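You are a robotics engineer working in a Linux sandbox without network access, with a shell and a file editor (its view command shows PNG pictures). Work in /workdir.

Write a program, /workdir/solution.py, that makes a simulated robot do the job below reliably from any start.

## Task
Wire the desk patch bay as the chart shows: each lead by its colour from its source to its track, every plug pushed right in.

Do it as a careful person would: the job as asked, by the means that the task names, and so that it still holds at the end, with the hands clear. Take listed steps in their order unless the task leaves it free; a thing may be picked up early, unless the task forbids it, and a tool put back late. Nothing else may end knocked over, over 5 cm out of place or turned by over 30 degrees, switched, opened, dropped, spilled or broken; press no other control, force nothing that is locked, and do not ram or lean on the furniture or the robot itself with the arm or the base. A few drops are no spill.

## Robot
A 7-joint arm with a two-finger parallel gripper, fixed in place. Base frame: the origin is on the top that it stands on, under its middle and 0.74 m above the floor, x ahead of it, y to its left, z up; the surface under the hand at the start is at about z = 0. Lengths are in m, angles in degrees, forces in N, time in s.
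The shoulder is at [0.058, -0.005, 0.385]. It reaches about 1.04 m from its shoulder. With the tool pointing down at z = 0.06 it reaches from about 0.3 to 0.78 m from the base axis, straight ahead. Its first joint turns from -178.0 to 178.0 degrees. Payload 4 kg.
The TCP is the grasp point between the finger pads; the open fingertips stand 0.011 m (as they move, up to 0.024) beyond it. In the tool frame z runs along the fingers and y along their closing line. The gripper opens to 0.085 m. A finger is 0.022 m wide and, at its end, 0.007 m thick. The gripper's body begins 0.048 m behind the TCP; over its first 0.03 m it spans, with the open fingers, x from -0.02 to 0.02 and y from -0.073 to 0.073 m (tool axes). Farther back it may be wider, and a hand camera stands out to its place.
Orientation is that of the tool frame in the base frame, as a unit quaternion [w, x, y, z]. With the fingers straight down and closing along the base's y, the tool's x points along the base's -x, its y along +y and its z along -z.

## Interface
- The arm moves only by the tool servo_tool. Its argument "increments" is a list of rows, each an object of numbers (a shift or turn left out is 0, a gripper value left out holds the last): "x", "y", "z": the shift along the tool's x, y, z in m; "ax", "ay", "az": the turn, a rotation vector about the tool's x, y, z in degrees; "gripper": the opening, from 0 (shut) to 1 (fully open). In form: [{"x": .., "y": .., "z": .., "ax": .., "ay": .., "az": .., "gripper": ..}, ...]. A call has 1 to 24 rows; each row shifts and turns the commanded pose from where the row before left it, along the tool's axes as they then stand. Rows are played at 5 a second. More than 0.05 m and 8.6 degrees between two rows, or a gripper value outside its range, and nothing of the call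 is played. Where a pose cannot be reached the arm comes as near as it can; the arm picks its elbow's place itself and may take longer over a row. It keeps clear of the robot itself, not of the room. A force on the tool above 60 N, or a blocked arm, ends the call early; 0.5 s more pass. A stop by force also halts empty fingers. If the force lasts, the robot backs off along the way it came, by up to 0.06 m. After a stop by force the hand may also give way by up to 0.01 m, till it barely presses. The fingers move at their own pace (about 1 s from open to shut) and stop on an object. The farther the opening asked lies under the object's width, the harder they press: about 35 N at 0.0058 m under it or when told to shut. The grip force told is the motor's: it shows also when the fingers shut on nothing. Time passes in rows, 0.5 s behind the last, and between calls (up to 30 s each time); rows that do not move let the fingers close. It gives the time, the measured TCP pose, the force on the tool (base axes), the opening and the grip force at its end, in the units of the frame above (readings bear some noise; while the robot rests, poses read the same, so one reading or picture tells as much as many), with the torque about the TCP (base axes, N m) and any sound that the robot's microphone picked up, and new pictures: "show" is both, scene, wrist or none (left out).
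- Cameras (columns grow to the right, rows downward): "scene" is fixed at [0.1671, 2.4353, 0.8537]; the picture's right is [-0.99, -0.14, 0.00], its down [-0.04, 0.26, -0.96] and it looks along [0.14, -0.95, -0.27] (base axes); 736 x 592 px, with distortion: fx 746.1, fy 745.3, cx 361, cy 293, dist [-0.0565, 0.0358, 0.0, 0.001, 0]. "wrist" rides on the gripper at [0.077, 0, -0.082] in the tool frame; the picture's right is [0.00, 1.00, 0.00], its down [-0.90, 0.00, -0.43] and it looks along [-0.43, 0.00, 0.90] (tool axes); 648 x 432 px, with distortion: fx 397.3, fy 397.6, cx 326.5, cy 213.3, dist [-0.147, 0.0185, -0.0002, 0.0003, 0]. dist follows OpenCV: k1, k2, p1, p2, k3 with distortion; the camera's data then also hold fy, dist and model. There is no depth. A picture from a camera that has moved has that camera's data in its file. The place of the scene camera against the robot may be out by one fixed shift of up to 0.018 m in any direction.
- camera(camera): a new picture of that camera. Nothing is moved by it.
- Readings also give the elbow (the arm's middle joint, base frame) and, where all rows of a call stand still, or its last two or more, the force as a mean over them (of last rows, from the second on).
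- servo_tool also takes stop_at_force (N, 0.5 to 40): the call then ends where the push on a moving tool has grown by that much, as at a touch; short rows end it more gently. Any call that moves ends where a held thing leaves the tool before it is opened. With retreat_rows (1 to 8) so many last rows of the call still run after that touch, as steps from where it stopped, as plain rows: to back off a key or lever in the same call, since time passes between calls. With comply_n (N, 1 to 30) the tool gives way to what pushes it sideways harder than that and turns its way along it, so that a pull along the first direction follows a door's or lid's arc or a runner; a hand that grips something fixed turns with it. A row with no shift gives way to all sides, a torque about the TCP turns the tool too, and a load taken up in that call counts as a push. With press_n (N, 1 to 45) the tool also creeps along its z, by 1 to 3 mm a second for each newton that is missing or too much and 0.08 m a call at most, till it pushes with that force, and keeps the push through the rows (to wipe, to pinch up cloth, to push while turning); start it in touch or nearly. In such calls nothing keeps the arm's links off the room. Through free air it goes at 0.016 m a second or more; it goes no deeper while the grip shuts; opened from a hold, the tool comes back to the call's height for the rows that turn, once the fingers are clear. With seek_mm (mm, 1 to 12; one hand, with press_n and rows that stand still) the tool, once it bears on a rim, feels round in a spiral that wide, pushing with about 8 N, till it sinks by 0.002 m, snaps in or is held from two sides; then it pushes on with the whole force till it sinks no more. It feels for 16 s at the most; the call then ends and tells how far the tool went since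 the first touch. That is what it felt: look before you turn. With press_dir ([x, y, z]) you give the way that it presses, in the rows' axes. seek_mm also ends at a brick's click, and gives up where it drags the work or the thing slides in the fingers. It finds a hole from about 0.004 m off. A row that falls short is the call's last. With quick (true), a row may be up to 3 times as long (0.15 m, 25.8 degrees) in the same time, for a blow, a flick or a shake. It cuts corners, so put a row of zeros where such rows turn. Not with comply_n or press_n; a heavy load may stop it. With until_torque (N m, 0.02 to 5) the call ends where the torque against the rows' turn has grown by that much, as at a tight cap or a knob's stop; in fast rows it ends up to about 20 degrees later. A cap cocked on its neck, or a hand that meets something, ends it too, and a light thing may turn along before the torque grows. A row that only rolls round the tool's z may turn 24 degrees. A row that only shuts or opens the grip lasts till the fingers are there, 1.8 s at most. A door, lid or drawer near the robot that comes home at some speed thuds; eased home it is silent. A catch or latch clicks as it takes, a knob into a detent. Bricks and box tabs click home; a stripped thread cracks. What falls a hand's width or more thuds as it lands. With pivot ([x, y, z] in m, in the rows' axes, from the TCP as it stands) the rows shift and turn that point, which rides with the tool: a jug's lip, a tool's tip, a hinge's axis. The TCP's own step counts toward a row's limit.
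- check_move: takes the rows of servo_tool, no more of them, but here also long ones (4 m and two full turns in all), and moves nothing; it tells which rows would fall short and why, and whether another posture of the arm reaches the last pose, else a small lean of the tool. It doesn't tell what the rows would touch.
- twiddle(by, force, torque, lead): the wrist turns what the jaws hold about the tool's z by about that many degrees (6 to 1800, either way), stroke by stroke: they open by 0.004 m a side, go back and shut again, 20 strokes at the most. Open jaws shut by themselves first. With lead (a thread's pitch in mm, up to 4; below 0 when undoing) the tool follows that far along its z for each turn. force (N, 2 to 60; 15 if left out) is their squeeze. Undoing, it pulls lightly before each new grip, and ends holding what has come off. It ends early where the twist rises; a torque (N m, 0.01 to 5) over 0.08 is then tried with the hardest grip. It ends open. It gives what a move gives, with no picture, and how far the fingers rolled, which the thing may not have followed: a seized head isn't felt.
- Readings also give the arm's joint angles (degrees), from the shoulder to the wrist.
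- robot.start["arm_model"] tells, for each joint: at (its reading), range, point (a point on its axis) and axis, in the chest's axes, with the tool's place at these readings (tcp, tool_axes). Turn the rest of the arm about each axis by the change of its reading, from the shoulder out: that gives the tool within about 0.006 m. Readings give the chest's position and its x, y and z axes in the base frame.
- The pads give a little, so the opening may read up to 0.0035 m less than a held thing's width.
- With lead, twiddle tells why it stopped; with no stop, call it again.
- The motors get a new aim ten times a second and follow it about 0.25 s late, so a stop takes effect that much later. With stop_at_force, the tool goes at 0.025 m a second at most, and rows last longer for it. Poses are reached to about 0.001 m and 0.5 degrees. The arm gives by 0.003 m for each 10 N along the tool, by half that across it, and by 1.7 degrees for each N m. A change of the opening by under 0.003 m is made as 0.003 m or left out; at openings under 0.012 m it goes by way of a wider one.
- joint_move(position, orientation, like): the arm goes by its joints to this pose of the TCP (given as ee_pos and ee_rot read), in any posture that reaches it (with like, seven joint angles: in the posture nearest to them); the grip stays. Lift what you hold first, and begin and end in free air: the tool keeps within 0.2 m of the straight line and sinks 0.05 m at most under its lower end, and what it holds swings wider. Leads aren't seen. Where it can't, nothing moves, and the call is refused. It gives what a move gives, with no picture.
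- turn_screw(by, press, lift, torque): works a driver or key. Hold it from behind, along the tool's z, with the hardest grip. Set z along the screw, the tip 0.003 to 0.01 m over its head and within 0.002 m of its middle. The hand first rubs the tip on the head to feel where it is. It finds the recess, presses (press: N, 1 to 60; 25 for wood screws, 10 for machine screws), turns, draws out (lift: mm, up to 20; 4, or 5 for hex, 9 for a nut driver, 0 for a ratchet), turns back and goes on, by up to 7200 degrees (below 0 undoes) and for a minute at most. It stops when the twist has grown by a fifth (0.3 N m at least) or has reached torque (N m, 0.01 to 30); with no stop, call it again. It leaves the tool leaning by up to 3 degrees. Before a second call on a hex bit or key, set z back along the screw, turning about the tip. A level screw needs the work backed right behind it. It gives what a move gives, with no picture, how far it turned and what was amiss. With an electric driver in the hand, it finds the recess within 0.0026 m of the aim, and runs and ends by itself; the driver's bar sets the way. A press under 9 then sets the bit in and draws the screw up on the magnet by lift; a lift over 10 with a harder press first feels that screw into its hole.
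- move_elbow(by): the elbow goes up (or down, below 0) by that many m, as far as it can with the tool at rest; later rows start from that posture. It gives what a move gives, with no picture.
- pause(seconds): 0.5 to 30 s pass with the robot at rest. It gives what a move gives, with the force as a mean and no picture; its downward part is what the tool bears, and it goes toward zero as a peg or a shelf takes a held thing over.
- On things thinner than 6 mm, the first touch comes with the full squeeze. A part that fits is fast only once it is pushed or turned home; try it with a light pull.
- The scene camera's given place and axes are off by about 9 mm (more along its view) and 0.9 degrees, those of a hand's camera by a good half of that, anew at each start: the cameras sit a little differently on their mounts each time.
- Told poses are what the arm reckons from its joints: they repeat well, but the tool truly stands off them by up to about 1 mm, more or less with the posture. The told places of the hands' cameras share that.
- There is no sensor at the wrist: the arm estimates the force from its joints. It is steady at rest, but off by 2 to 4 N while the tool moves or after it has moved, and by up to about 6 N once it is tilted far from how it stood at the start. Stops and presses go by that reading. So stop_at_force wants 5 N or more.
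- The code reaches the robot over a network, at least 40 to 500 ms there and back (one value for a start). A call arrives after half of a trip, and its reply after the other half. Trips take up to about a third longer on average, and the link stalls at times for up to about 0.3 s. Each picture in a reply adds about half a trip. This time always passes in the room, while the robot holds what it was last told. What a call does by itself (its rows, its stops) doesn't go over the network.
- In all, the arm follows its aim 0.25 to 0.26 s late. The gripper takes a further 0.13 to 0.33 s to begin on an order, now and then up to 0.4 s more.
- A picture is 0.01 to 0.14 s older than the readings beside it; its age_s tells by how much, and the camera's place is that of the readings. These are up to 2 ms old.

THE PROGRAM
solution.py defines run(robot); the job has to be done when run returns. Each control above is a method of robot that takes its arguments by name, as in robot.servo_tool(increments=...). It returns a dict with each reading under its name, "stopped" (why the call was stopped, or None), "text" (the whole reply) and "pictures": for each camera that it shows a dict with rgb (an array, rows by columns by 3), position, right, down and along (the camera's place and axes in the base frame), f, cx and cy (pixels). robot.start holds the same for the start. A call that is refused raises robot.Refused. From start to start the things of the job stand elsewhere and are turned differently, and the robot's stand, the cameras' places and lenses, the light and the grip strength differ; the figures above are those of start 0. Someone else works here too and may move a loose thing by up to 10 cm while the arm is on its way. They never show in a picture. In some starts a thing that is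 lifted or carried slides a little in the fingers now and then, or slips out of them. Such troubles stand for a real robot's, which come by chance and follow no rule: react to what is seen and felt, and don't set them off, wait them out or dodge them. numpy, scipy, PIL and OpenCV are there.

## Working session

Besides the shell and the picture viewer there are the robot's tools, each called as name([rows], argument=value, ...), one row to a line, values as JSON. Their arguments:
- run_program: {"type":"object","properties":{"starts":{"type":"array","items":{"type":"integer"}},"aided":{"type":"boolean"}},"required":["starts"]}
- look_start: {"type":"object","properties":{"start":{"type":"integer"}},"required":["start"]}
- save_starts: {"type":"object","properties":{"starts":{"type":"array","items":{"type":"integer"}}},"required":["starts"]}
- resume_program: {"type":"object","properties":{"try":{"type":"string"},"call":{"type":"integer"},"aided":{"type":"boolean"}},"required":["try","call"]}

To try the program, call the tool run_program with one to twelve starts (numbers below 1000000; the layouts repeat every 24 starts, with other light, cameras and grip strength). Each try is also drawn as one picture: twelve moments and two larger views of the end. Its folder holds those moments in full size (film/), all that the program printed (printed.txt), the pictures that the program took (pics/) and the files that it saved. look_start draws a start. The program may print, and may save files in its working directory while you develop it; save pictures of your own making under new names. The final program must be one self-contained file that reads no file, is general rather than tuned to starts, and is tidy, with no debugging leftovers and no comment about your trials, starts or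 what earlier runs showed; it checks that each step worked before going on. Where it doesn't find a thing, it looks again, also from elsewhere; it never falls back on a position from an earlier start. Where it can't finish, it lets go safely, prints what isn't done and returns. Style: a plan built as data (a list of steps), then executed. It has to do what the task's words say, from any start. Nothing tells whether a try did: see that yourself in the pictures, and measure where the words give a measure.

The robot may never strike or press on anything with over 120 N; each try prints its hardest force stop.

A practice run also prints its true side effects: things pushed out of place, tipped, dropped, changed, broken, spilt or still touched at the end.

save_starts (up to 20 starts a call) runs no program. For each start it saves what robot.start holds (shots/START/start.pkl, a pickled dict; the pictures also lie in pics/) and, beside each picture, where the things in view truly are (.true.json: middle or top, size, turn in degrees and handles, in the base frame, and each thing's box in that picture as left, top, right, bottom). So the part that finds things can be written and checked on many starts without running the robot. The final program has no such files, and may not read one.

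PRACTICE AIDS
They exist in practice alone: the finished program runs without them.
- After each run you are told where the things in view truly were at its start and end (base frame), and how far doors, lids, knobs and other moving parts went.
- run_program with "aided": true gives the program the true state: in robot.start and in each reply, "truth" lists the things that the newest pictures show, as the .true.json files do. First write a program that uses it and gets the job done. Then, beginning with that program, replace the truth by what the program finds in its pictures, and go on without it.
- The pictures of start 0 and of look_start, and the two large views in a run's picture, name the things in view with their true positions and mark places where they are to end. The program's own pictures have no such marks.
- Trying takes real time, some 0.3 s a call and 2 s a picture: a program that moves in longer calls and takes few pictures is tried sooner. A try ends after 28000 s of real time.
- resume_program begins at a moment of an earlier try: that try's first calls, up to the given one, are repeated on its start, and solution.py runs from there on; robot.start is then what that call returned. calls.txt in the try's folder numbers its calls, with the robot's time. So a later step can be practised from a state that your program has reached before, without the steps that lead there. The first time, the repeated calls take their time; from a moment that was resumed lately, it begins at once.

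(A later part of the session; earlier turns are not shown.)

```bash
cd /workdir && cat src/i_job.py
```

```text
# ---------------------------------------------------------------- the job

SHOULDER = TIP + BARREL - SHAFT
# The fingertips' lowest edge while the hand holds a plug upright, in the tool's frame.
CORNER = np.array([PAD_HALF, 0.0, PAD_END])


class Job:
    def __init__(self, robot):
        self.arm = Arm(robot)
        self.room = Room(self.arm)
        self.views = []
        self.bay = self.sight = self.planner = self.holding = None
        self.wiring, self.last_seen, self.proud = {}, {}, {}
        self.has_room = set()

    # ---- looking

    def look(self):
        self.views = self.views[-39:] + [self.arm.look()]
        return self.views[-1]

    def look_round(self, target, distance, elevations, count):
        """Pictures of target from several sides."""
        views = []
        for _ in range(count):
            views += filter(None, [self.look_at(target, (distance, distance * 1.2), elevations, views)])
        return views

    def map_table(self, colour):
        """Notes where the table is bare, but for this lead and for what hangs over it."""
        views = [view for view in self.views if view.camera.p[2] > 0.2][-16:]
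        self.planner.map_table(views, [colour, *self.room.cords])

    def survey_the_cables(self):
        room, views = self.room, self.look_round(self.bay.out((0.0, -0.04, 0.03)), 0.38, (45, 60, 80), 4)
        room.cords.clear()
        room.tethers.clear()
        for colour in self.wiring:
            if self.plugged(colour):
                (room.tethers if self.plugged(colour) == 1 else room.cords)[colour] = self.sight.cable(views, colour)
        self.planner.known.clear()

    def look_at(self, target, distances, elevations, unlike=()):
        """A picture of target from another side than those in unlike, or None."""
        mount = self.arm.lens.mount
        sides = [view.camera.p - target for view in unlike]
        poses = [pose for pose in self.room.viewpoints(target, distances, elevations)
                 if all(between((pose @ mount).p - target, side) > 25 for side in sides)]
        if len(sides) > 1:
            poses.sort(key=lambda pose: abs(between((pose @ mount).p - target, np.cross(*sides[-2:])) - 90) < 18)
        for pose in poses[:12:3]:
            if self.room.travel(pose):
                return self.look()
        return None

    def find_the_bay(self):
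        arm, foot = self.arm, flat(self.arm.joints.shoulder)
        arm.open_to(OPEN)
        first = bearing(arm.pose.p - foot) / 2
        for reach, swing in itertools.product((0.33, 0.5, 0.2), (0, 35, -35, 70, -70)):
            way = heading(first + swing)
            if self.room.travel(arm.aimed(foot + way * 0.4 + UP * 0.62, foot + way * reach, way)):
                self.bay = find_bay(self.look())
                if self.bay:
                    return
        raise Halted("the patch bay was not found")

    def read_the_chart(self):
        self.look_at(self.bay.p, (0.5,), (70, 85), self.views[-1:])
        self.bay = facing_front(calibrate(self.arm.lens, self.views, self.bay)[0], self.views)
        tried = []
        for flip in (0, 0, 0, 180, 180, 180):
            bay = Pose(self.bay.p, turn(UP, flip) @ self.bay.R)
            target, mount = bay.out((0.0, 0.3, 0.12)), self.arm.lens.mount
            poses = [pose for pose in self.room.viewpoints(target, (0.45, 0.55), (50, 65))
                     if between(flat(target - (pose @ mount).p), bay.R[:, 1]) < 50 and pose.p[2] > 0.35
                     and abs(pose.R[:, 1] @ bay.R[:, 0]) > 0.75
                     and all(pose.angle_to(other) > 20 for other in tried)]
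            if not any(self.room.travel(pose) for pose in poses[:4]):
                continue
            tried.append(self.arm.pose)
            found = find_chart(self.look(), bay)
            grey = table_grey(self.views, bay)
            self.wiring = found and read_chart(self.views[-1], found[1], grey)
            if self.wiring:
                self.bay = bay
                self.room.solids.update(chart_solids(found[0]))
                self.room.add_bay(bay)
                self.sight = Sight(bay, self.room, grey)
                return
        raise Halted("the chart could not be read")

    def measure_the_bay(self):
        """Takes close pictures with the hand turned and tilted, to fix the sockets and the camera."""
        arm, views = self.arm, []
        poses = self.room.viewpoints(self.bay.p, (0.26,), (50, 65, 85))
        while poses and len(views) < 6:
            apart = [min([pose.angle_to(view.tool) for view in views] + [70]) for pose in poses]
            pose = poses.pop(int(np.argmax(np.array(apart) - 0.15 * np.arange(len(poses)))))
            if self.room.travel(pose):
                views.append(self.look())
        self.bay, count = calibrate(arm.lens, views, self.bay)
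        if count < 24:
            raise Halted("too few sockets were seen")
        self.room.add_bay(self.bay)
        self.sight.bay = self.bay
        self.planner = Planner(self.room, self.sight)

    def look_over_table(self):
        places = ((-0.33, -0.1), (0.0, -0.2), (0.33, -0.05))
        views = [self.look_at(self.planner.spot(x, y), (0.55,), (55, 70, 85)) for x, y in places]
        return list(filter(None, views))

    def survey_the_table(self):
        views = self.look_over_table()
        for colour in self.wiring:
            plugs = self.sight.plugs(views, colour, self.is_loose)
            if plugs:
                self.last_seen[colour] = np.mean([plug.middle for plug in plugs], 0)

    def ends(self, colour):
        """A lead's two sockets, the one that is nearer to the robot first."""
        return tuple(sorted(zip((TRACK, SOURCE), self.wiring[colour]), key=self.planner.nearness, reverse=True))

    def order(self):
        """The leads from the far end of the bay on, so that the arm need not reach over any."""
        return sorted(self.wiring, key=lambda colour: self.planner.nearness(self.ends(colour)[0]))

    def plugged(self, colour):
        return sum(socket in self.room.pegs for socket in self.ends(colour))

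    def is_loose(self, place):
        """Whether a plug there would be a loose one on the table or the bay."""
        x, y, _ = self.bay.into(place)
        return abs(x) < 0.75 and -0.45 < y < 0.35 and all(
            np.linalg.norm(points[2] - place) > 0.018 for points in self.room.pegs.values())

    def find(self, colour):
        """The loose plugs of a colour that two close pictures agree on; searches if need be."""
        places = [self.last_seen[colour]] if colour in self.last_seen else []
        sweep = [self.bay.out((x, y, -BAY_HEIGHT)) for y in (-0.15, 0.1) for x in (0.0, -0.35, 0.35)]
        while places or sweep:
            if not places:
                view = self.look_at(sweep.pop(0), (0.5,), (55, 70, 85))
                places = [plug.middle for plug in self.sight.plugs([view], colour, self.is_loose)] if view else []
                continue
            place, views = places.pop(0), []
            for _ in range(4):
                views += filter(None, [self.look_at(place, (0.3, 0.36), (45, 60, 75, 88), views)])
                plugs = self.sight.plugs(views, colour, self.is_loose) if views else []
                sure = [plug for plug in plugs if sum(self.sight.shows(view, colour, plug) for view in views) > 1]
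                if plugs:
                    place = self.last_seen[colour] = np.mean([plug.at(-0.03) for plug in sure or plugs], 0)
                if len(sure) >= (1 if len(views) > 2 else 2 - self.plugged(colour)):
                    return sure, views
                if len(views) > 1 and not plugs:
                    break
        raise Halted(f"no loose {colour} plug was found")

    def trace(self, colour, plugs, views):
        """The cable from each plug on; adds pictures to the views until they show most of it."""
        middle = np.mean([plug.at(-0.08) for plug in plugs], 0)
        for last in (False, False, True):
            strands = [self.sight.strand(views, colour, plug) for plug in plugs]
            if last or np.mean([piece.score > 1.5 for strand in strands for piece in strand]) > 0.8:
                return strands
            views += filter(None, [self.look_at(middle, (0.38, 0.44), (55, 70, 85), views[-2:])])

    # ---- handling

    def take(self, colour, grip, views, then=()):
        """Closes in on a grip by eye and pinches there; None if the arm can't get there."""
        arm = self.arm
        if not self.room.travel(grip.before, [grip.pose, *then]):
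            return None
        self.planner.shunned.append(grip)
        grip = self.checked(colour, grip, views)
        if grip is None:
            raise Halted(f"the {colour} lead is not where it was")
        arm.move([grip.pose + grip.side * 0.016], step=0.015)
        grip = self.checked(colour, grip, self.views[-1:]) or grip
        free = arm.force
        arm.move([grip.pose + grip.side * 0.012, grip.pose], step=0.006)
        arm.move([grip.pose])
        if arm.force[2] - free[2] > 12:
            raise Halted("the fingers came down on something")
        arm.open_to(0.0)
        if not (-0.0037 if grip.reach else -0.0015) < arm.gap - 2 * grip.radius < 0.002:
            raise Halted(f"the fingers shut to {arm.gap * 1000:.1f} mm")
        self.planner.shunned.pop()
        grip.held = grip.plug.moved(arm.pose.inverse())
        self.holding = colour, grip
        return grip

    def checked(self, colour, grip, views):
        """The grip as a new picture from close by corrects it; None if that doesn't show the lead."""
        view = self.look()
        if grip.reach:
            across = grip.plug.middle + np.outer(np.arange(-0.009, 0.0091, 0.001), grip.pose.R[:, 1])
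            if self.sight.read(view, colour, across)[:, 0].max() > 0.4:
                return grip
        else:
            for others in (views, []):
                plug = self.sight.settle([*others, view, view], colour, grip.plug)
                if self.sight.shows(view, colour, plug):
                    return grip.fitted(plug)
        return None

    def measure_held(self, doubt):
        """Looks how the plug lies between the pads."""
        colour, grip = self.holding
        view = self.look()
        if self.arm.gap < PLUG_RADIUS:
            raise Halted(f"the {colour} plug has slipped out")
        grip.held = in_hand(view, grip.held, doubt)
        return grip.held

    def let_go(self):
        """Opens the fingers and draws the hand back and up."""
        arm, self.holding = self.arm, None
        arm.open_to(RELEASE)
        arm.shift(-0.03 * arm.pose.R[:, 2], 0.015)
        arm.shift(UP * 0.06 - 0.04 * arm.pose.R[:, 2], 0.025)
        arm.open_to(OPEN)

    def pick_up(self, colour, views, choices):
        """Lifts a lead by the first of the (grip, path) choices that the arm can do; returns that grip."""
        routed = [(grip, self.room.onward(grip, path)) for grip, path in choices]
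        for grip, then in [choice for choice in routed if choice[1]] + [(g, [g.lifted]) for g, _ in routed[:2]]:
            if self.take(colour, grip, views, then):
                self.arm.move([self.holding[1].lifted], step=0.02)
                return grip
        return None

    def fetch(self, colour, aside=False):
        """Takes a lead any way it can, and lays it where a plug can be gripped for its socket."""
        self.look_over_table()
        plugs, views = self.find(colour)
        strands = self.trace(colour, plugs, views)
        self.map_table(colour)
        grips = self.planner.any_grips(plugs, strands, views)
        for grip in grips[:2] + grips[2:20:5]:
            lanes = self.planner.lanes(grip, aside)
            if self.pick_up(colour, views, [(grip, lane) for lane in lanes[:4]]):
                return self.lay_down(colour, grip, lanes)
        raise Halted(f"the {colour} lead can't be reached")

    def lay_down(self, colour, grip, lanes):
        for lane in lanes[:8]:
            if self.room.travel(lane[0], lane[1:], DANGLE):
                self.arm.servo([{}] * 8)
                self.arm.move(lane[1:], step=0.015)
                self.last_seen[colour] = flat(lane[0 if grip.reach else -1].p)
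                return self.let_go()
        raise Halted(f"there is no way to a free place for the {colour} lead")

    def lay_back(self, colour, paths):
        """Lays the held plug of a lead whose other one is plugged in down at its rest."""
        for path in paths[:20]:
            if self.arm.can_follow(path):
                self.arm.move(path, step=0.02, angle=6)
                self.planner.tried_rests.append(path[-1].p)
                self.last_seen[colour] = flat(path[-1].p)
                return self.let_go()
        raise Halted(f"there is no way back to the {colour} plug's rest")

    def put_down(self):
        """Frees the hand after a step that did not work; a held lead is laid down first."""
        arm = self.arm
        if self.holding and self.arm.servo([{}])["finger_gap"] > CABLE_RADIUS / 2:
            colour, grip = self.holding
            try:
                if self.plugged(colour):
                    return self.lay_back(colour, self.planner.returns(arm.pose, grip, self.ends(colour)))
                self.map_table(colour)
                return self.lay_down(colour, grip, self.planner.lanes(grip))
            except Halted:
                arm.shift(UP * min(0.07 - arm.pose.p[2], 0.0), 0.02, stop_at_force=8)
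        self.let_go()

    def recover(self):
        """Gets ready for another try after a step that did not work."""
        for action in (self.put_down, self.survey_the_cables)[:1 + bool(self.room.pegs)]:
            with contextlib.suppress(Halted, self.arm.robot.Refused):
                action()

    def make_room(self, colour):
        """Moves other leads off the place where this one's second plug is to wait."""
        ends, planner = self.ends(colour), self.planner
        view = self.look_at(planner.spot(-0.05, -0.2), (0.5,), (65, 85))
        others = [other for other in self.wiring if view and other != colour and not self.plugged(other)]
        choices, curl = [], CURL[ends[0][0]]
        for cost, degrees, _ in planner.first_choices(ends, curl, planner.usual_entries(ends[0], 40)):
            patch = planner.patch(ends[0], curl, degrees)
            litter = [other for other in others if self.sight.read(view, other, patch)[..., 0].mean() > 0.006]
            choices.append((cost + 2 * len(litter), litter))
        for other in min(choices)[1]:
            self.fetch(other, aside=True)
        self.has_room.add(colour)

    def first_end(self, colour):
        """Puts one of a lead's plugs into the nearer socket, and lays the other one down in front."""
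        ends, planner = self.ends(colour), self.planner
        for attempt in range(4):
            plugs, views = self.find(colour)
            strands = self.trace(colour, plugs, views)
            self.map_table(colour)
            curls, plans = planner.curls(ends), []
            for plug, strand in zip(plugs, strands):
                curl = planner.curl(strand)
                if curl in curls or attempt > 2:
                    curl = curl if curl in curls else curls[0]
                    plans += [(grip.cost + plan[0] + ((grip.angle - 38) / 12) ** 2, curl, grip, plan[3])
                              for grip in planner.plug_grips(plug, views)[:6] if grip.cost < 5 + 3 * attempt
                              for plan in planner.to_first(ends, curl, grip.angle)[:1]]
            plans.sort(key=lambda plan: plan[0])
            taken = self.pick_up(colour, views, [plan[2:] for plan in plans[:4]])
            if not taken:
                self.fetch(colour)
                continue
            curl = next(plan[1] for plan in plans if plan[2] is taken)
            for _, rest, facing, path in planner.to_first(ends, curl, None, self.measure_held(2.0)):
                if self.room.travel(path[0], [*path[1:], path[-1] + UP * -0.04], DANGLE):
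                    self.arm.servo([{}] * 12)
                    self.measure_held(1.0)
                    self.last_seen[colour] = rest.middle
                    self.arm.move(path[1:], step=0.015, angle=6)
                    return self.insert(ends[0], facing)
            raise Halted(f"there is no way to the {colour} lead's first socket")
        raise Halted(f"the {colour} plugs can't be gripped")

    def second_end(self, colour):
        """Takes a lead's other plug over to its socket, by way of a better place if it lies awkwardly."""
        ends = self.ends(colour)
        for slack in (8, 14, 50):
            (plug, *_), views = self.find(colour)
            plans = self.planner.to_second(plug, views, ends)
            limit = min(self.planner.rest_costs(ends).values()) + slack
            if self.carry_over(colour, [plan for plan in plans if plan[0] < limit], views):
                return
            if not self.straighten(colour, plug, views):
                if self.carry_over(colour, plans, views):
                    return
                break
        raise Halted(f"the second {colour} plug can't be gripped")

    def carry_over(self, colour, plans, views):
        """Puts a lead's second plug in by the first of the plans that the arm can do."""
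        arm, ends = self.arm, self.ends(colour)
        for _, planned, facing, path in plans:
            if self.take(colour, planned, views, [*path, path[-1] + UP * -0.04]):
                arm.move(path[:1], step=0.015)
                change = upright(planned.held, facing, UP).inverse() @ upright(self.measure_held(2.0), facing, UP)
                others = (path for _, path in self.planner.crossings(planned, ends, facing))
                for path in itertools.chain([path], others):
                    path = path[1:-4] + [pose @ change for pose in path[-4:]]
                    if arm.joints.track(arm.angles, [arm.pose, *path, path[-1] + UP * -0.04]):
                        arm.move(path, step=0.02, angle=6)
                        self.insert(ends[1], facing)
                        return True
                self.planner.tried_entries.append((ends[1], facing))
                raise Halted(f"there is no way to the {colour} lead's second socket")
        return False

    def straighten(self, colour, plug, views):
        """Takes a lead's second plug, or the cable near it, any way it can and lays it at a rest."""
        grips = self.planner.any_grips([plug], self.trace(colour, [plug], views), views, tethered=True)
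        for grip in grips[:4] + grips[4:100:6]:
            paths = self.planner.returns(grip.pose, grip, self.ends(colour))
            paths = [path for path in paths[:4] + paths[4:16:3]
                     if self.arm.joints.manage([grip.before, grip.pose, *path])]
            if paths and self.take(colour, grip, views, paths[0]):
                self.lay_back(colour, paths)
                return True
        return False

    def press(self, force, **options):
        """Pushes straight down with a force."""
        down = (-UP @ self.arm.pose.R).tolist()
        self.arm.servo([{}] * 10, press_n=min(force, 45.0), press_dir=down, **options)

    def push(self, forces, free):
        """Pushes down harder and harder, giving way sideways in between, and eases off."""
        for force in forces:
            self.arm.shift(flat(self.arm.force - free) / 3000)
            self.press(force + free[2])
        self.ease_off(free)

    def ease_off(self, free):
        for _ in range(5):
            load = self.arm.force - free
            if load[2] < 4:
                return
            self.arm.shift(load / 2500)

    def aim(self, socket, facing):
        """Brings the held plug's tip over a socket, by pictures of both; returns the socket's mouth."""
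        arm = self.arm
        for slack in (3, 3, 4, 5):
            mouth, held, view = self.bay.out(SOCKETS[socket]), self.measure_held(0.7), self.views[-1]
            pixel = ring_centre(view, self.bay, SOCKETS[socket], 0.003)
            if pixel is not None:
                ray = unit(view.rays(pixel))
                mouth = view.camera.p + ray * ((mouth - view.camera.p) @ ray)
            hover = upright(held, facing, mouth + UP * HOVER)
            settled = max(1000 * np.linalg.norm(hover.p - arm.pose.p), hover.angle_to(arm.pose)) < slack
            arm.move([hover], step=0.006, angle=4)
            if settled:
                return mouth
        raise Halted("the plug can't be made out between the fingers")

    def clear_socket(self, socket, facing):
        """Aims at a socket, and pushes cables off it by a circle with the plug's tip; returns its mouth."""
        mouth = self.aim(socket, facing)
        for radius in (0.0105, 0.018) if self.room.pegs else ():
            low = upright(self.holding[1].held, facing, mouth + UP * 0.0015)
            circle = [low + way * radius for way in heading(bearing(facing) + np.arange(0.0, 400.0, 30.0))]
            self.arm.move([low, *circle, low + UP * (HOVER - 0.0015)], step=0.006)
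            mouth = self.aim(socket, facing)
            if not self.sight.littered(self.views[-1], [*self.room.cords, *self.room.tethers], mouth):
                break
        return mouth

    def enter(self, facing, mouth):
        """Lowers the held plug into a socket, feeling for it if need be; the force in free air if it is in."""
        arm = self.arm
        entry = upright(self.holding[1].held, facing, mouth + UP * 0.003)
        arm.move([entry], step=0.006)
        arm.move([entry])
        free = arm.force
        arm.shift(UP * -0.012, 0.003, stop_at_force=6)
        if arm.pose.p[2] > entry.p[2] - 0.009:
            self.press(10, seek_mm=5)
        if arm.pose.p[2] < entry.p[2] - 0.009:
            return free
        self.ease_off(free)
        arm.move([entry + UP * (HOVER - 0.003)], step=0.006)
        return None

    def insert(self, socket, facing):
        colour, grip = self.holding
        self.planner.tried_entries.append((socket, facing))
        for attempt in range(3):
            mouth = self.aim(socket, facing) if attempt else self.clear_socket(socket, facing)
            free = self.enter(facing, mouth)
            if free is not None:
                break
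        else:
            raise Halted(f"the {colour} plug did not find its socket")
        self.push((14, 23), free)
        self.holding = None
        self.room.pegs[socket] = mouth + PEG
        self.proud[socket] = upright(grip.held, facing, mouth - UP * SHAFT)
        self.planner.tried_rests.clear()
        self.push_home(colour, socket)

    def push_home(self, colour, socket):
        """Looks at a standing plug and, while it is not home, pushes it down by its shoulder."""
        arm, mouth, R = self.arm, self.room.pegs[socket][0], self.proud[socket].R
        foot = Pose(mouth - R @ CORNER, R)
        arm.open_to(RELEASE)
        for count, force in enumerate((29, 33, 42, 44, None)):
            proud = self.sight.stands_proud(self.look(), colour, mouth)
            if proud is None:
                proud = self.feel(socket, foot) or 0.002 * (count < 3)
            if proud < 0.001:
                del self.proud[socket]
                self.let_go()
                return self.survey_the_cables()
            if force is None:
                raise Halted(f"the {colour} plug did not go home")
            if count and abs(proud - 2 * CABLE_RADIUS) < 0.0018:
                self.comb(foot)
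            self.pinch_over(foot, proud + 0.001)
            self.push((0.6 * force, force), arm.force)
            arm.open_to(RELEASE)

    def pinch_over(self, foot, proud):
        """Shuts the fingers just over the shoulder of a plug that stands so far out of its socket."""
        above = foot + UP * (SHOULDER + proud + 0.002)
        self.arm.move([self.arm.pose + UP * 0.005, above], step=0.01)
        self.arm.move([above])
        return self.arm.open_to(0.0)["finger_gap"]

    def feel(self, socket, foot):
        """How far a plug stands out of its socket, roughly, by where the fingers find its boot."""
        for proud in (0.0, 0.005, 0.011, 0.017, 0.022):
            gap = self.pinch_over(foot, proud)
            self.arm.open_to(RELEASE)
            if gap < 0.004 and not proud:
                del self.room.pegs[socket], self.proud[socket]
                raise Halted("the socket is empty")
            if gap < 0.0105:
                break
        return proud

    def comb(self, foot):
        """Scrapes the fingertips away from a plug's foot, to draw out a cable from under its collar."""
        arm, ahead = self.arm, unit(flat(foot.R[:, 2]))
        for way, gap in ((ahead, RELEASE), (-ahead, RELEASE), (ahead / 5, 0.04)):
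            arm.open_to(0.017)
            arm.move([foot + (UP * 0.01 - way * 0.004)], step=0.01)
            arm.shift(UP * -0.0095, 0.003, stop_at_force=6)
            arm.shift(way * 0.024, 0.004, stop_at_force=18)
            arm.open_to(gap)
            arm.shift(UP * 0.012)
        arm.open_to(RELEASE)

    def mend(self, colour):
        """Goes back to the plugs of a lead that stand proud, and pushes them home."""
        for socket in self.unseated(colour):
            pose = self.proud[socket] + UP * 0.005
            way_in = [pose + (UP * 0.06 - 0.07 * pose.R[:, 2]), pose + -0.03 * pose.R[:, 2], pose]
            if not any(self.room.travel(way_in[0] + UP * rise, way_in) for rise in (0.0, 0.06, 0.12)):
                raise Halted(f"there is no way to the {colour} plug")
            self.arm.open_to(RELEASE)
            self.arm.move(way_in, step=0.01)
            self.push_home(colour, socket)

    def unseated(self, colour):
        return [socket for socket in self.ends(colour) if socket in self.proud]


# ---------------------------------------------------------------- the plan

# A step is tried while it is ready and not yet done, so many times at the most.
Step = namedtuple("Step", "title action done ready tries", defaults=(lambda: True, 2))
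ROUNDS = 3


def preparation(job):
    return [Step("find the patch bay", job.find_the_bay, lambda: job.bay),
            Step("read the chart", job.read_the_chart, lambda: job.wiring, lambda: job.bay),
            Step("measure the sockets", job.measure_the_bay, lambda: job.planner, lambda: job.wiring),
            Step("look over the leads", job.survey_the_table, lambda: job.last_seen, lambda: job.planner)]


def lead_steps(job, colour):
    def has(count):
        return lambda: job.plugged(colour) >= count

    mend = Step(f"push the {colour} plugs home", partial(job.mend, colour), lambda: not job.unseated(colour))
    return [Step(f"make room for the {colour} lead", partial(job.make_room, colour), lambda: colour in job.has_room
                 or job.plugged(colour)),
            Step(f"put in the first {colour} plug", partial(job.first_end, colour), has(1), tries=5),
            mend,
            Step(f"put in the second {colour} plug", partial(job.second_end, colour), has(2), has(1), 6),
            mend]


def execute(job, plan):
    """Goes through the steps of a plan; returns those that are left undone, with the reason if there is one."""
    reasons = {}
    for step in plan * ROUNDS:
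        for _ in range(step.tries):
            if step.done() or not step.ready():
                break
            try:
                step.action()
            except (Halted, job.arm.robot.Refused) as error:
                reasons[step.title] = f": {error}"
                job.recover()
    return {step.title: reasons.get(step.title, "") for step in plan if not step.done()}


def run(robot):
    job = Job(robot)
    undone = execute(job, preparation(job))
    if job.planner:
        undone = execute(job, [step for colour in job.order() for step in lead_steps(job, colour)])
    for title, reason in undone.items():
        print(f"Not done: {title}{reason}")
```

```bash
cd /workdir && cat src/g_room.py src/h_plan.py
```

```text
# ---------------------------------------------------------------- free room and routes

PLATE = Box((-0.15, -0.22, 0.065), (0.12, 0.22, 0.1))
DANGLE = 0.33
PEG = np.outer([0.0, 0.009, 0.018, 0.028, 0.038], UP)


def nearest(points, things):
    """By point: how far it is from the points of these things."""
    return cKDTree(np.concatenate([[UP * 9.0], *things])).query(points)[0]


class Room:
    """What the hand has to keep clear of: solids, standing plugs, and the cables between them."""

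    def __init__(self, arm):
        self.arm = arm
        shoulder = arm.joints.shoulder
        self.solids = {"plate": PLATE,
                       "column": Box(flat(shoulder) - [0.05, 0.05, 0], shoulder + [0.05, 0.05, 0.06])}
        self.pegs, self.cords, self.tethers = {}, {}, {}
        self.shapes = {}
        self.front = np.zeros(3)
        self.perch = flat(shoulder) + unit(flat(arm.pose.p - shoulder)) * 0.46

    def add_bay(self, bay):
        self.solids.update(bay_solids(bay))
        foot, self.front = flat(self.arm.joints.shoulder), -bay.R[:, 1]
        self.perch = foot + unit(flat(bay.out((-0.1 * np.sign(bay.into(foot)[0]), -0.25, 0.0))) - foot) * 0.46

    def leads(self):
        return [*self.pegs.values(), *self.cords.values(), *self.tethers.values()]

    def shape(self, gap):
        """The hand's boxes, and points on the outlines of its fingers and of the rest."""
        key = round(gap, 3)
        if key not in self.shapes:
            boxes = hand_boxes(key)
            self.shapes[key] = boxes, [np.concatenate([box.edges(0.012) for box in part])
                                       for part in (boxes[:4], boxes[4:])]
        return self.shapes[key]

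    def clearance(self, p, R, gap):
        """By pose: the room round the fingers (the table left out), and round the rest of the hand."""
        result = []
        for k, outline in enumerate(self.shape(gap)[1]):
            points = outline @ R.transpose(0, 2, 1) + p[:, None]
            least = points[..., 2].min(1) if k else np.full(len(p), 1.0)
            for solid in self.solids.values():
                least = np.minimum(least, solid.distance(points).min(1))
            result.append(least)
        if "chart" in self.solids:
            joints = self.arm.joints
            wrist = p - joints.hand * R[:, :, 2]
            forearm = wrist + np.multiply.outer((0.0, 0.08, 0.16), unit(joints.shoulder + UP * 0.2 - wrist))
            result[1] = np.minimum(result[1], self.solids["chart"].distance(forearm).min(0) - 0.065)
        return result

    def distances(self, p, R, gap, things):
        """By pose and by point of these things: its distance from the hand."""
        points = np.concatenate([[UP * 9.0], *things])
        local = (points - p[:, None]) @ R
        return np.min([box.distance(local) for box in self.shape(gap)[0]], 0)

    def brush(self, p, R, gap):
        """By pose: how much the hand is in the way of the cables."""
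        return np.sqrt(ramp(self.distances(p, R, gap, self.cords.values()), 0.015, -0.01).sum(1) + 1) - 1

    def passable(self, path, gap, hang, things):
        """Whether a path is within easy reach and free."""
        p, R = stacked(along_path(path, 0.025, 8))
        ease = self.arm.joints.ease(p, R)
        return ease.min() >= min(0.0, ease[0] - 2, ease[-1] - 2) and self.free(p, R, gap, hang, things)

    def free(self, p, R, gap, hang, things):
        """Whether the hand, and what hangs so far below it, keep their distance at these poses."""
        rooms = [(np.minimum(np.minimum(*self.clearance(p, R, gap)), p[:, 2] - PAD_END), 0.025),
                 (self.distances(p, R, gap, things).min(1), 0.035)]
        if hang:
            below = p[:, None] - UP * np.linspace(0.05, hang - 0.03, 10)[:, None]
            rooms += [(nearest(below, things).min(1), 0.09), (self.solids["bay"].distance(below).min(1), 0.06),
                      (self.solids["column"].distance(below).min(1), 0.09)]
        return all(room.min() >= min(margin, room[0] - 0.004, room[-1] - 0.004) for room, margin in rooms)

    def eased(self, path):
        """The path with the hand leaning in or out where the arm would not reach it well."""
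        joints, leans = self.arm.joints, np.arange(-40, 41, 10)
        options = [Pose(pose.p, turn(np.cross(UP, pose.p - joints.shoulder), lean) @ pose.R)
                   for pose in path for lean in leans]
        cost = joints.strain(*stacked(options)).reshape(len(path), -1) + np.abs(leans) / 20
        return [options[k * len(leans) + best] for k, best in enumerate(cost.argmin(1))]

    def raised(self, pose, height, hang=0.0):
        """The pose lifted to a height, and drawn in or out to where the arm reaches it well.

        With a dangling lead the hand also comes upright, as far as the wrist allows.
        """
        joints = self.arm.joints
        pose = pose + UP * max(height - pose.p[2], 0.0)
        if hang:
            down = unit(unit(flat(pose.p - joints.shoulder)) * 0.55 * ramp(height, 0.42, 0.6) - UP)
            pose = Pose(pose.p, turn(np.cross(pose.R[:, 2], down), between(pose.R[:, 2], down)) @ pose.R)
        wrist = pose.p - joints.hand * pose.R[:, 2] - joints.shoulder
        near, far = (np.sqrt(max(r ** 2 - wrist[2] ** 2, 0.03)) for r in (0.36, 0.69))
        near = max(near, 0.1 + np.sqrt(max(joints.lower ** 2 - (joints.upper - wrist[2]) ** 2, 0.0)))
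        out = np.linalg.norm(wrist[:2])
        pose = pose + unit(flat(wrist)) * (np.clip(out, near, far) - out)
        return pose if joints.ease(*stacked([pose]))[0] > 2 else self.eased([pose])[0]

    def arc(self, start, goal, long_way):
        """Poses from start to goal that carry the wrist round the robot and turn the hand evenly."""
        joints = self.arm.joints

        def parts(pose):
            wrist = pose.p - joints.hand * pose.R[:, 2] - joints.shoulder
            R = turn(UP, -bearing(wrist)) @ pose.R
            tilt = unit(np.cross(-UP, R[:, 2])) * between(-UP, R[:, 2])
            yaw = bearing(Rotation.from_rotvec(-tilt, degrees=True).apply(R[:, 0]))
            return np.array([bearing(wrist), yaw, *tilt, np.linalg.norm(wrist[:2]), wrist[2]])

        first = parts(start)
        change = parts(goal) - first
        change[:2] = wrap(change[:2])
        change[1] -= 360 * np.sign(change[1]) * long_way
        count = max(int(np.abs(change[:5]).max() // 30) + 1, 4)
        poses = []
        for v in first + np.arange(1, count + 1)[:, None] / count * change:
            R = (turn(UP, v[0]) @ Rotation.from_rotvec(v[2:5], degrees=True).as_matrix()
                 @ axes(-UP, heading(v[1])))
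            wrist = joints.shoulder + heading(v[0]) * v[5] + UP * v[6]
            poses.append(Pose(wrist + joints.hand * R[:, 2], R))
        return poses

    def routes(self, start, goal, gap, hang):
        """Yields free paths from start to goal, the lowest and most direct first.

        Last come those that brush past cables on the way up or down.
        """
        leads, pegs, brushing = self.leads(), self.pegs.values(), []
        shapes = [(height, 0.0, 0.0) for height in (0.0, 0.16, 0.3, 0.42)]
        if hang:
            shapes = [(hang + extra, bow, hang) for extra in (0.04, 0.11, 0.18) for bow in (0.0, 0.08, 0.16)]
            shapes += [(hang + extra, 0.08, 0.0) for extra in (0.18, 0.11, 0.04)]
        for (height, bow, below), long_way in itertools.product(shapes, (False, True)):
            a, b = (self.raised(q, height, hang) if height else q for q in (start, goal))
            arc = self.arc(a, b, long_way)
            arc = [pose + self.front * bow * np.sin(np.pi * (k + 1) / len(arc)) for k, pose in enumerate(arc)]
            if self.passable([start, a, *arc, goal], gap, below, leads):
                yield long_way, [a, *arc, goal]
            elif height >= 0.3:
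                brushing.append((long_way, [a, *arc], below))
        for long_way, top, below in brushing:
            if self.passable(top, gap, below, leads) and all(
                    self.passable(leg, gap, 0.0, pegs) for leg in ([start, top[0]], [top[-1], goal])):
                yield long_way, [*top, goal]

    def best_routes(self, start, goal, gap, hang):
        """Yields a few of the routes, those that turn the hand the long way round last."""
        later, count = [], 0
        for long_way, route in self.routes(start, goal, gap, hang):
            count += not long_way
            if long_way:
                later.append(route)
            elif count <= 3:
                yield route
            if count >= 3 and len(later) >= 3:
                break
        yield from later[:3]

    def drive(self, goal, then, hang, margin=0.0):
        """Goes to goal without a change of posture, if the poses in then can follow."""
        arm = self.arm
        for _ in range(2):
            route = next((route for route in self.best_routes(arm.pose, goal, arm.gap, hang)
                          if arm.can_follow([*route, *then], margin)), None)
            if route is None:
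                break
            if arm.follow(route, step=0.025 if hang else 0.045):
                return True
        return False

    def perched(self, pose):
        """The pose in free air where the arm may swing to another posture, turned like this one."""
        turned = bearing(self.perch - self.arm.joints.shoulder) - bearing(pose.p - self.arm.joints.shoulder)
        return Pose(self.perch + UP * 0.45, axes(-UP, heading(bearing(pose.R[:, 1]) + 90 + turned)))

    def travel(self, goal, then=(), hang=0.0):
        """Goes to goal in a posture from which the poses in then can be followed.

        hang is the length of what dangles from the hand.
        """
        for margin in (COMFORT, 0.0) if then else (0.0,):
            postures = (posture for perch in (self.perched(goal), self.raised(goal, 0.42, hang))
                        for route in self.best_routes(perch, goal, self.arm.gap, hang)
                        for posture in self.arm.joints.postures([perch, *route, *then], margin))
            if self.drive(goal, then, hang, margin) or any(self.swing(posture, hang) and self.drive(goal, then, hang)
                                                           for posture in itertools.islice(postures, 2)):
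                return True
        return False

    def swing(self, posture, hang):
        """Lifts the hand and goes by the joints to a posture, if the way there is free."""
        arm, joints = self.arm, self.arm.joints
        if arm.pose.p[2] < 0.4:
            arm.follow([arm.pose + UP * 0.06 * (arm.pose.p[2] < 0.25), self.raised(arm.pose, 0.45, hang)], step=0.03)
        wrist_last = np.append(posture[:4], arm.angles[4:])
        for stops in ([posture], [wrist_last, posture]):
            legs = zip([arm.angles, *stops], stops)
            p, R = stacked([joints.chain(q)[0] for a, b in legs for q in joints.line(a, b, 5)])
            if p[:, 2].min() > min(p[0, 2] - 0.03, 0.36 if hang else 0.2) and self.free(p, R, arm.gap, 0.0, self.leads()):
                return all(arm.swing(stop) for stop in stops)
        return False

    def onward(self, grip, path):
        """The poses from a grip to the end of a path, with a dangling lead and in one posture."""
        for route in self.best_routes(grip.lifted, path[0], 2 * grip.radius, DANGLE):
            poses = [grip.lifted, *route, *path[1:]]
            if self.arm.joints.manage([grip.before, grip.pose, *poses]):
                return poses
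        return None

    def viewpoints(self, target, distances, elevations):
        """Free and reachable tool poses that see target above the fingers, the nearest first."""
        arm = self.arm
        poses = []
        for distance, elevation, side, roll in itertools.product(
                distances, np.radians(elevations), np.arange(0.0, 360.0, 30.0), np.arange(0.0, 360.0, 45.0)):
            way = heading(side) * np.cos(elevation) + UP * np.sin(elevation)
            eye, up = target + way * distance, turn(way, roll) @ -unit(heading(side) - way * (way @ heading(side)))
            if not any(solid.hides(eye, target + way * 0.02) for solid in self.solids.values()):
                poses.append(arm.aimed(eye, target - up * distance * 0.15, up))
        if not poses:
            return []
        p, R = stacked(poses)
        strain = arm.joints.strain(p, R, arm.angles[5] < 0)
        keep = np.flatnonzero((strain < 3) & (p[:, 2] > 0.08) & (R[:, 2, 2] < -0.4))
        cost = (strain + np.linalg.norm(p - arm.pose.p, axis=1) / 0.5
                + [pose.angle_to(arm.pose) / 120 for pose in poses])
        keep = keep[np.argsort(cost[keep])][:250]
        if len(keep):
            room = np.minimum(np.minimum(*self.clearance(p[keep], R[keep], arm.gap)),
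                              self.distances(p[keep], R[keep], arm.gap, self.leads()).min(1))
            keep = keep[room > 0.04]
        return [poses[k] for k in keep]

# ---------------------------------------------------------------- grips and carries

OPEN = 0.028
RELEASE = 0.024
HOVER = 0.012
# By the row of a lead's first socket: the sense in which its cable has to curl so that its arch
# keeps off the sockets that are still to be filled.
CURL = {TRACK: 1, SOURCE: -1}
# By that sense: how far out and how askew the other plug comes to lie, and in which directions.
REST = {1: (0.235, -18.0), -1: (0.215, 25.0)}
REST_WAYS = {1: (245, 235, 255, 265, 275), -1: (278, 268, 288, 258)}
LEAN = 45.0
PLUG_ANGLES = (30, 35, 40, 45, 50)
# Ways to carry a tethered plug: with the hand tilted or upright, and with the wrist first bent
# over the other way or not. That frees it where it would else run into the end of its range.
STYLES = ((False, False), (False, True), (True, False), (True, True))


def plug_bite(height):
    """How far the pads reach past a plug's axis: to the ground if that is near."""
    return max(height - 0.0006, 0.0057) if height < 0.014 else 0.008


class Grip:
    """A tool pose that pinches a plug or a piece of cable, and what it costs."""

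    def __init__(self, plug, side, angle, bite, flip=False, reach=0.0):
        """The hand comes from `side`, at `angle` to the plug, and reaches `bite` past its axis.

        A piece of cable is given as a plug too, with how far along the cable it is as `reach`.
        """
        sin, cos = np.sin(np.radians(angle)), np.cos(np.radians(angle))
        R = axes(plug.way * cos - side * sin, plug.way * sin + side * cos)
        corner = np.array([-PAD_HALF * np.sign(cos), 0.0, PAD_END])
        p = plug.at(-0.005 * np.sign(cos)) - side * bite - R @ corner
        self.pose = Pose(p, R * [-1, -1, 1] if flip else R)
        self.plug, self.side, self.angle, self.bite, self.flip = plug, side, angle, bite, flip
        self.held = plug.moved(self.pose.inverse())
        self.reach, self.radius = reach, CABLE_RADIUS if reach else PLUG_RADIUS
        self.cost, self.to_plugs = 0.0, None

    @property
    def before(self):
< truncated lines 290-442 >
...ot tethered) if near else abs(reach - 0.18)
                for grip in self.around(piece, angles, flips, reach) if piece.score > 1.5 else ():
                    grip.cost += 1.5 + abs(grip.angle - 90) / 35 + 15 * off
                    grip.to_plugs = flat(np.mean([end.middle for end in ([plug] if near else plugs)], 0) - piece.middle)
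                    on_cable.append(grip)
        grips = self.priced(on_plugs, OPEN, views) + self.priced(on_cable, OPEN, views)
        return sorted(grips, key=lambda grip: grip.cost)

    def entries(self, socket, held):
        """By direction that the fingers face: the cost of holding a plug over a socket."""
        facings = np.arange(0, 360, 5)
        p, R = stacked([upright(held, facing, self.mouth(socket)) for facing in self.way(facings)])
        cost = np.maximum(self.joints.strain(p - UP * SHAFT, R), self.joints.strain(p + UP * 0.06, R))
        cost += self.crowding(p - UP * SHAFT, R, RELEASE, 0.001, socket)
        cost += np.mean([self.crowding(p + UP * rise, R, RELEASE, 0.001, socket) for rise in (0.0, 0.04)], 0)
        sight_lines = np.linspace(self.mouth(socket) + UP * 0.01, p + R @ self.room.arm.lens.mount.p, 20)
        others = [*self.room.cords.values(), *(peg for other, peg in self.room.pegs.items() if other != socket)]
        cost += 1.2 * ramp(nearest(sight_lines, others).min(0), 0.016, 0.008)
        for facing in (facing for tried, facing in self.tried_entries if tried == socket):
            cost += 2.5 * ramp(between(self.way(facings), facing), 35, 10)
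        return dict(zip(facings.tolist(), cost))

    def recalled(self, work, *details):
        """The result of some work, kept until the room changes."""
        if (work, details) not in self.known:
            self.known[work, details] = work(*details)
        return self.known[work, details]

    def usual_entries(self, socket, angle):
        return self.entries(socket, held_at(angle))

    def carry_cost(self, held, path):
        """The cost of what is near the hand and its plug on a path, and of the arm's strain."""
        p, R = stacked(along_path(path, 0.03, 15))
        plug = held.at(np.linspace(0.0, TIP, 4)) @ R.transpose(0, 2, 1) + p[:, None]
        near = nearest(plug, self.room.cords.values()).min(1)
        return (self.crowding(p, R, 2 * PLUG_RADIUS, 0.003).max() + self.joints.strain(p, R).max()
                + ramp(near, 0.02, 0.005).sum() / 2)

    # ---- a lead's first plug

    def rest(self, socket, curl, degrees, reach=0.0):
        """A lead's second plug as it waits on the table, in this direction from the first.

        With reach, it is the piece of its cable that is so far along.
        """
        out, skew = REST[curl]
        rise = 0.45 * max(reach - 0.03, 0.0)
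        return Plug(flat(self.mouth(socket)) + self.way(degrees) * (out - 0.65 * reach) + UP * (PLUG_RADIUS + rise),
                    self.way(degrees + skew * (1 - 4 * reach)) - UP * min(10 * rise, 0.3))

    def patch(self, socket, curl, degrees):
        """Points on the table that should be bare for a plug to wait there."""
        rest = self.rest(socket, curl, degrees)
        return level_grid(Pose(flat(rest.middle), axes(UP, rest.way)), np.arange(-0.05, 0.07, 0.004),
                          np.arange(-0.044, 0.045, 0.004), CABLE_RADIUS)

    def second_cost(self, ends, curl, degrees):
        plans = self.to_second(self.rest(ends[0], curl, degrees), (), ends, 1)
        return min([plan[0] for plan in plans] + [35.0])

    def rest_costs(self, ends):
        """By (curl, direction) of a rest: the cost of going on from there, where the plug may lie a little off.

        The last lead may curl either way.
        """
        usual, last = CURL[ends[0][0]], len(self.room.pegs) >= 10
        return {(curl, degrees): ((degrees - REST_WAYS[curl][0]) / 25) ** 2 + 2.0 * (curl != usual) + np.dot(
            [self.recalled(self.second_cost, ends, curl, degrees + off) for off in (-10, 0, 10)], (0.25, 0.5, 0.25))
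            for curl in (usual, -usual)[:1 + last] for degrees in REST_WAYS[curl]}

    def curls(self, ends):
        """The senses in which a lead may curl, the better one first."""
        rests = self.rest_costs(ends)
        good = [rest for rest in sorted(rests, key=rests.get) if rests[rest] < min(rests.values()) + 6]
        return list(dict.fromkeys(curl for curl, _ in good))

    def first_choices(self, ends, curl, entries):
        """(cost, direction of the rest, direction that the fingers face) for a lead's first plug."""
        rests, ahead = self.rest_costs(ends), 17.5 - 7.5 * curl
        least = min(rests.values())
        return [min(((rests[curl, degrees] - least) / 2 + cost + (wrap(facing + ahead - degrees) / 35) ** 2,
                     degrees, facing) for facing, cost in entries.items()) for degrees in REST_WAYS[curl]]

    def laying(self, held, socket, curl, degrees, facing):
        """(cost, path) that draw the dangling plug along the table to its rest, and end over the socket."""
        mouth = self.mouth(socket)
        degrees += 4.0 + 18.0 * curl
        for start, rise in itertools.product((0, 1, 2), (0.0, 0.035)):
            first = degrees + curl * (90 + 10 * curl - 25 * start)
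            toward = degrees + curl * (135 + 10 * curl - 8 * start)
            out = self.way(degrees) * (0.3 - 0.01 * curl) - self.way(toward - 73 * curl) * 0.083
            # Each stop: the shares of the way in and of the hand's turn, the height and the lean.
            stops = ((-0.25, 0.0, 0.32, LEAN), (-0.25, 0.0, 0.27, LEAN), (0.0, 0.0, 0.09, LEAN),
                     (0.45, 0.4, 0.075 + rise, 40), (0.9, 1.0, 0.06 + rise, 24))
            path = [upright(held, self.way(first + (facing - first) * turned), flat(mouth) + out * (1 - part) + UP * z,
                            lean, self.way(toward + (facing - toward) * turned)) for part, turned, z, lean in stops]
            yield (0.4 * start + 20 * rise,
                   self.room.eased(path[:3]) + path[3:] + [upright(held, self.way(facing), mouth + UP * HOVER)])

    def to_first(self, ends, curl, angle, held=None):
        """(cost, rest, facing, path) for a lead's first plug, the cheapest first."""
        socket, plans = ends[0], []
        entries = self.entries(socket, held) if held else self.recalled(self.usual_entries, socket, angle)
        held = held or held_at(angle)
        for cost, degrees, facing in self.first_choices(ends, curl, entries):
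            cost += 30 * self.clutter(self.patch(socket, curl, degrees)).mean()
            for extra, path in self.laying(held, socket, curl, degrees, facing):
                plans.append((cost + extra + self.carry_cost(held, path[:-1]), self.rest(socket, curl, degrees),
                              self.way(facing), path))
        plans.sort(key=lambda plan: plan[0])
        return list(itertools.islice((plan for plan in plans if plan[0] < 50 and self.joints.manage(plan[3])), 3))

    # ---- a lead's second plug

    def descent(self, held, mouth, facing, top, aside, lean):
        """From the carrying height down beside a socket, and in from the side as the plug comes upright."""
        beside = mouth - facing * aside
        return [*self.room.eased([upright(held, facing, flat(beside) + UP * top, lean),
                                  upright(held, facing, flat(beside) + UP * min(top - 0.02, 0.12), lean / 3)]),
                upright(held, facing, beside + UP * (HOVER + 0.008), aside * 200),
                upright(held, facing, mouth + UP * HOVER)]

    def orbits(self, start, goal, anchor, height, style, reach=0.0):
        """(cost, path) that take a tethered plug round its anchor toward goal; see STYLES.

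        The cost is mostly that of the twist that this puts into the cable.
        """
        anchor, (tilted, bent_over) = flat(self.mouth(anchor)), style
        first, last = flat(start.p) - anchor, flat(goal.p) - anchor
        height = min(height, 0.32 - reach)
        widest = min(np.interp(height, (0.14, 0.26), (0.2, 0.12)), np.sqrt((0.28 - reach) ** 2 - (height - 0.09) ** 2))
        radii = (min(np.linalg.norm(first), widest), widest * 0.8, min(np.linalg.norm(last), widest))
        yaw = bearing(start.R[:, 1]) + 90
        turned = wrap(bearing(goal.R[:, 1]) + 90 - bearing(last) - yaw + bearing(first))
        swing, shares = wrap(bearing(last) - bearing(first)), np.arange(6) / 6
        for swing in [swing] + [swing - 360 * np.sign(swing)] * bool(abs(swing) > 120):
            places = anchor + heading(bearing(first) + swing * shares) * np.interp(shares, (0, 0.4, 1), radii)[:, None]
            places[:, 2] = np.maximum(height - 0.04 * (shares == 0), start.p[2])
            lift, skip = [start + (UP * 0.04 - unit(first) * 0.01)], 0
            if bent_over:
                skip = 1 + np.sum(np.linalg.norm(flat(places[:2] - self.joints.shoulder), axis=1) < 0.36)
                lift += [Pose(places[skip - 1], start.R), *self.joints.bent_over(Pose(places[skip - 1], start.R))]
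            path = []
            for t, place in zip(shares[skip:], places[skip:]):
                down = unit(lift[-1].R[:, 2] * (1 - t) + goal.R[:, 2] * t) if tilted else -UP
                path.append(Pose(place, turn(np.cross(down, UP), between(down, -UP))
                                 @ axes(-UP, heading(yaw + (swing + turned) * t))))
            yield ((turned - swing) / 120) ** 2 + 0.5 * tilted + 0.5 * bent_over, lift + self.room.eased(path)

    def crossings(self, grip, ends, facing):
        """Yields (cost, path) that take a tethered plug over the cables to its socket, the best first."""
        for style in STYLES:
            options = []
            for top, aside in itertools.product((0.1, 0.135, 0.17, 0.205), (0.04, 0.01)):
                lean = max(grip.angle - 35, 10) if style[0] else LEAN
                descent = self.descent(grip.held, self.mouth(ends[1]), facing, top, aside, lean)
                for cost, path in self.orbits(grip.pose, descent[0], ends[0], top + 0.045, style):
                    cost += self.carry_cost(grip.held, path + descent[:3]) + 8 * top - 20 * aside
                    options.append((cost, path + descent))
            yield from (option for option in sorted(options, key=lambda option: option[0])[:2] if option[0] < 50)

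    def to_second(self, plug, views, ends, count=5):
        """(cost, grip, facing, path) for a lead's second plug, the cheapest first."""
        first, second = ends
        home = self.mouth(first) - self.mouth(second)
        inward = self.way(90.0 if second[0] == TRACK else 270.0)
        pairs = []
        for grip in self.plug_grips(plug, views):
            entries = [(cost + wrapping(self.way(degrees), home) + between(self.way(degrees), inward) / 45, degrees)
                       for degrees, cost in self.recalled(self.usual_entries, second, grip.angle).items()]
            grip.cost += wrapping(np.cross(UP, grip.pose.R[:, 1]), flat(plug.middle - self.mouth(first)))
            pairs += [(grip.cost + cost + abs(grip.angle - 40) / 30, grip, self.way(degrees))
                      for cost, degrees in sorted(entries)[:7:3] if cost < 30]
        plans = []
        for cost, grip, facing in sorted(pairs, key=lambda pair: pair[0])[:4 + 4 * count]:
            options = []
            for extra, path in self.crossings(grip, ends, facing):
                whole = [grip.before, grip.pose, *path]
                if self.joints.manage(whole):
                    easy = self.joints.manage(whole, COMFORT)
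                    options.append((cost + extra + 6 * (not easy), grip, facing, path))
                    if easy:
                        break
            plans += sorted(options, key=lambda plan: plan[0])[:1]
            if len(plans) == count:
                break
        return sorted(plans, key=lambda plan: plan[0])

    def returns(self, start, grip, ends):
        """Paths that lay a tethered plug at a rest, the cheapest first."""
        anchor, options, rests = ends[0], [], self.rest_costs(ends)
        for (curl, degrees), there in rests.items():
            rest = self.rest(anchor, curl, degrees, grip.reach)
            laid = Grip(rest, axes(rest.way, UP)[:, 0], grip.angle, 0.0, grip.flip).pose + UP * 0.002
            above = laid + (UP * 0.05 - flat(rest.way) * 0.02)
            there += 5 * sum(np.linalg.norm(laid.p - place) < 0.03 for place in self.tried_rests) - min(rests.values())
            for height, style in itertools.product((0.12, 0.17, 0.23), STYLES[:3]):
                for cost, path in self.orbits(start, laid, anchor, height, style, grip.reach):
                    path += [above, laid]
                    options.append((there + cost / 3 + self.carry_cost(grip.held, path) + 4 * height, path))
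        return [path for cost, path in sorted(options, key=lambda option: option[0]) if cost < 70]

    # ---- a whole lead

    def lanes(self, grip, aside=False):
        """Paths that set a gripped lead down as it lay, where a plug is then easily taken.

        With aside, it has to be off the part of the table where second plugs wait.
        """
        ahead, span = (grip.to_plugs, np.linalg.norm(grip.to_plugs)) if grip.reach else (grip.plug.way, 0.0)
        ends = self.spot(*np.meshgrid(np.arange(-0.48, 0.49, 0.04), np.arange(-0.32, 0.17, 0.03))).reshape(-1, 3)
        ends = ends[~self.clutter(ends[:, None] + 0.05 * heading(np.arange(0.0, 360.0, 30.0))).any(1)]
        front = Box((-0.21, -0.33, -0.1), (0.16, -0.1, 0.1), Pose(self.spot(0, 0), self.bay.R * [self.side, 1, 1]))
        lanes = []
        for way in self.way(np.arange(0.0, 360.0, 15.0)):
            spin = turn(UP, bearing(way) - bearing(ahead))
            laid = Pose(spin @ (grip.pose.p - grip.plug.middle) + UP * grip.drop_height - way * span,
                        spin @ grip.pose.R)
            down = [laid + (way * max(span, 0.13) + UP * z) for z in (0.35, 0.3 - span / 2)] + [laid]
            later = [Grip(Plug(UP * PLUG_RADIUS, turn(UP, skew) @ way), UP, 40, 0.0057) for skew in (-20, 20)]
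            poses = down + [grip.pose for grip in later] + [grip.before for grip in later]
            strain = np.max([self.joints.strain(ends + q.p, np.tile(q.R, (len(ends), 1, 1))) for q in poses], 0)
            for end, cost in zip(ends[strain < 4], strain[strain < 4]):
                cost += 30 * self.strip(end + way * 0.07, -way, 0.27, 0.13) + between(way, self.way(210.0)) / 60
                cost += np.linalg.norm(end - self.spot(-0.1, -0.23)) / 0.2
                cost += aside * 60 * ramp(front.distance(end - np.outer((-0.05, 0.06, 0.17), way)), 0.04, -0.06).mean()
                lanes.append((cost, [pose + end for pose in poses]))
        lanes = [(cost + self.crowding(*stacked(poses), OPEN, 0.0003).max(), poses[:3])
                 for cost, poses in sorted(lanes, key=lambda lane: lane[0])[:150]]
        return [path for cost, path in sorted(lanes, key=lambda lane: lane[0]) if cost < 50]
```

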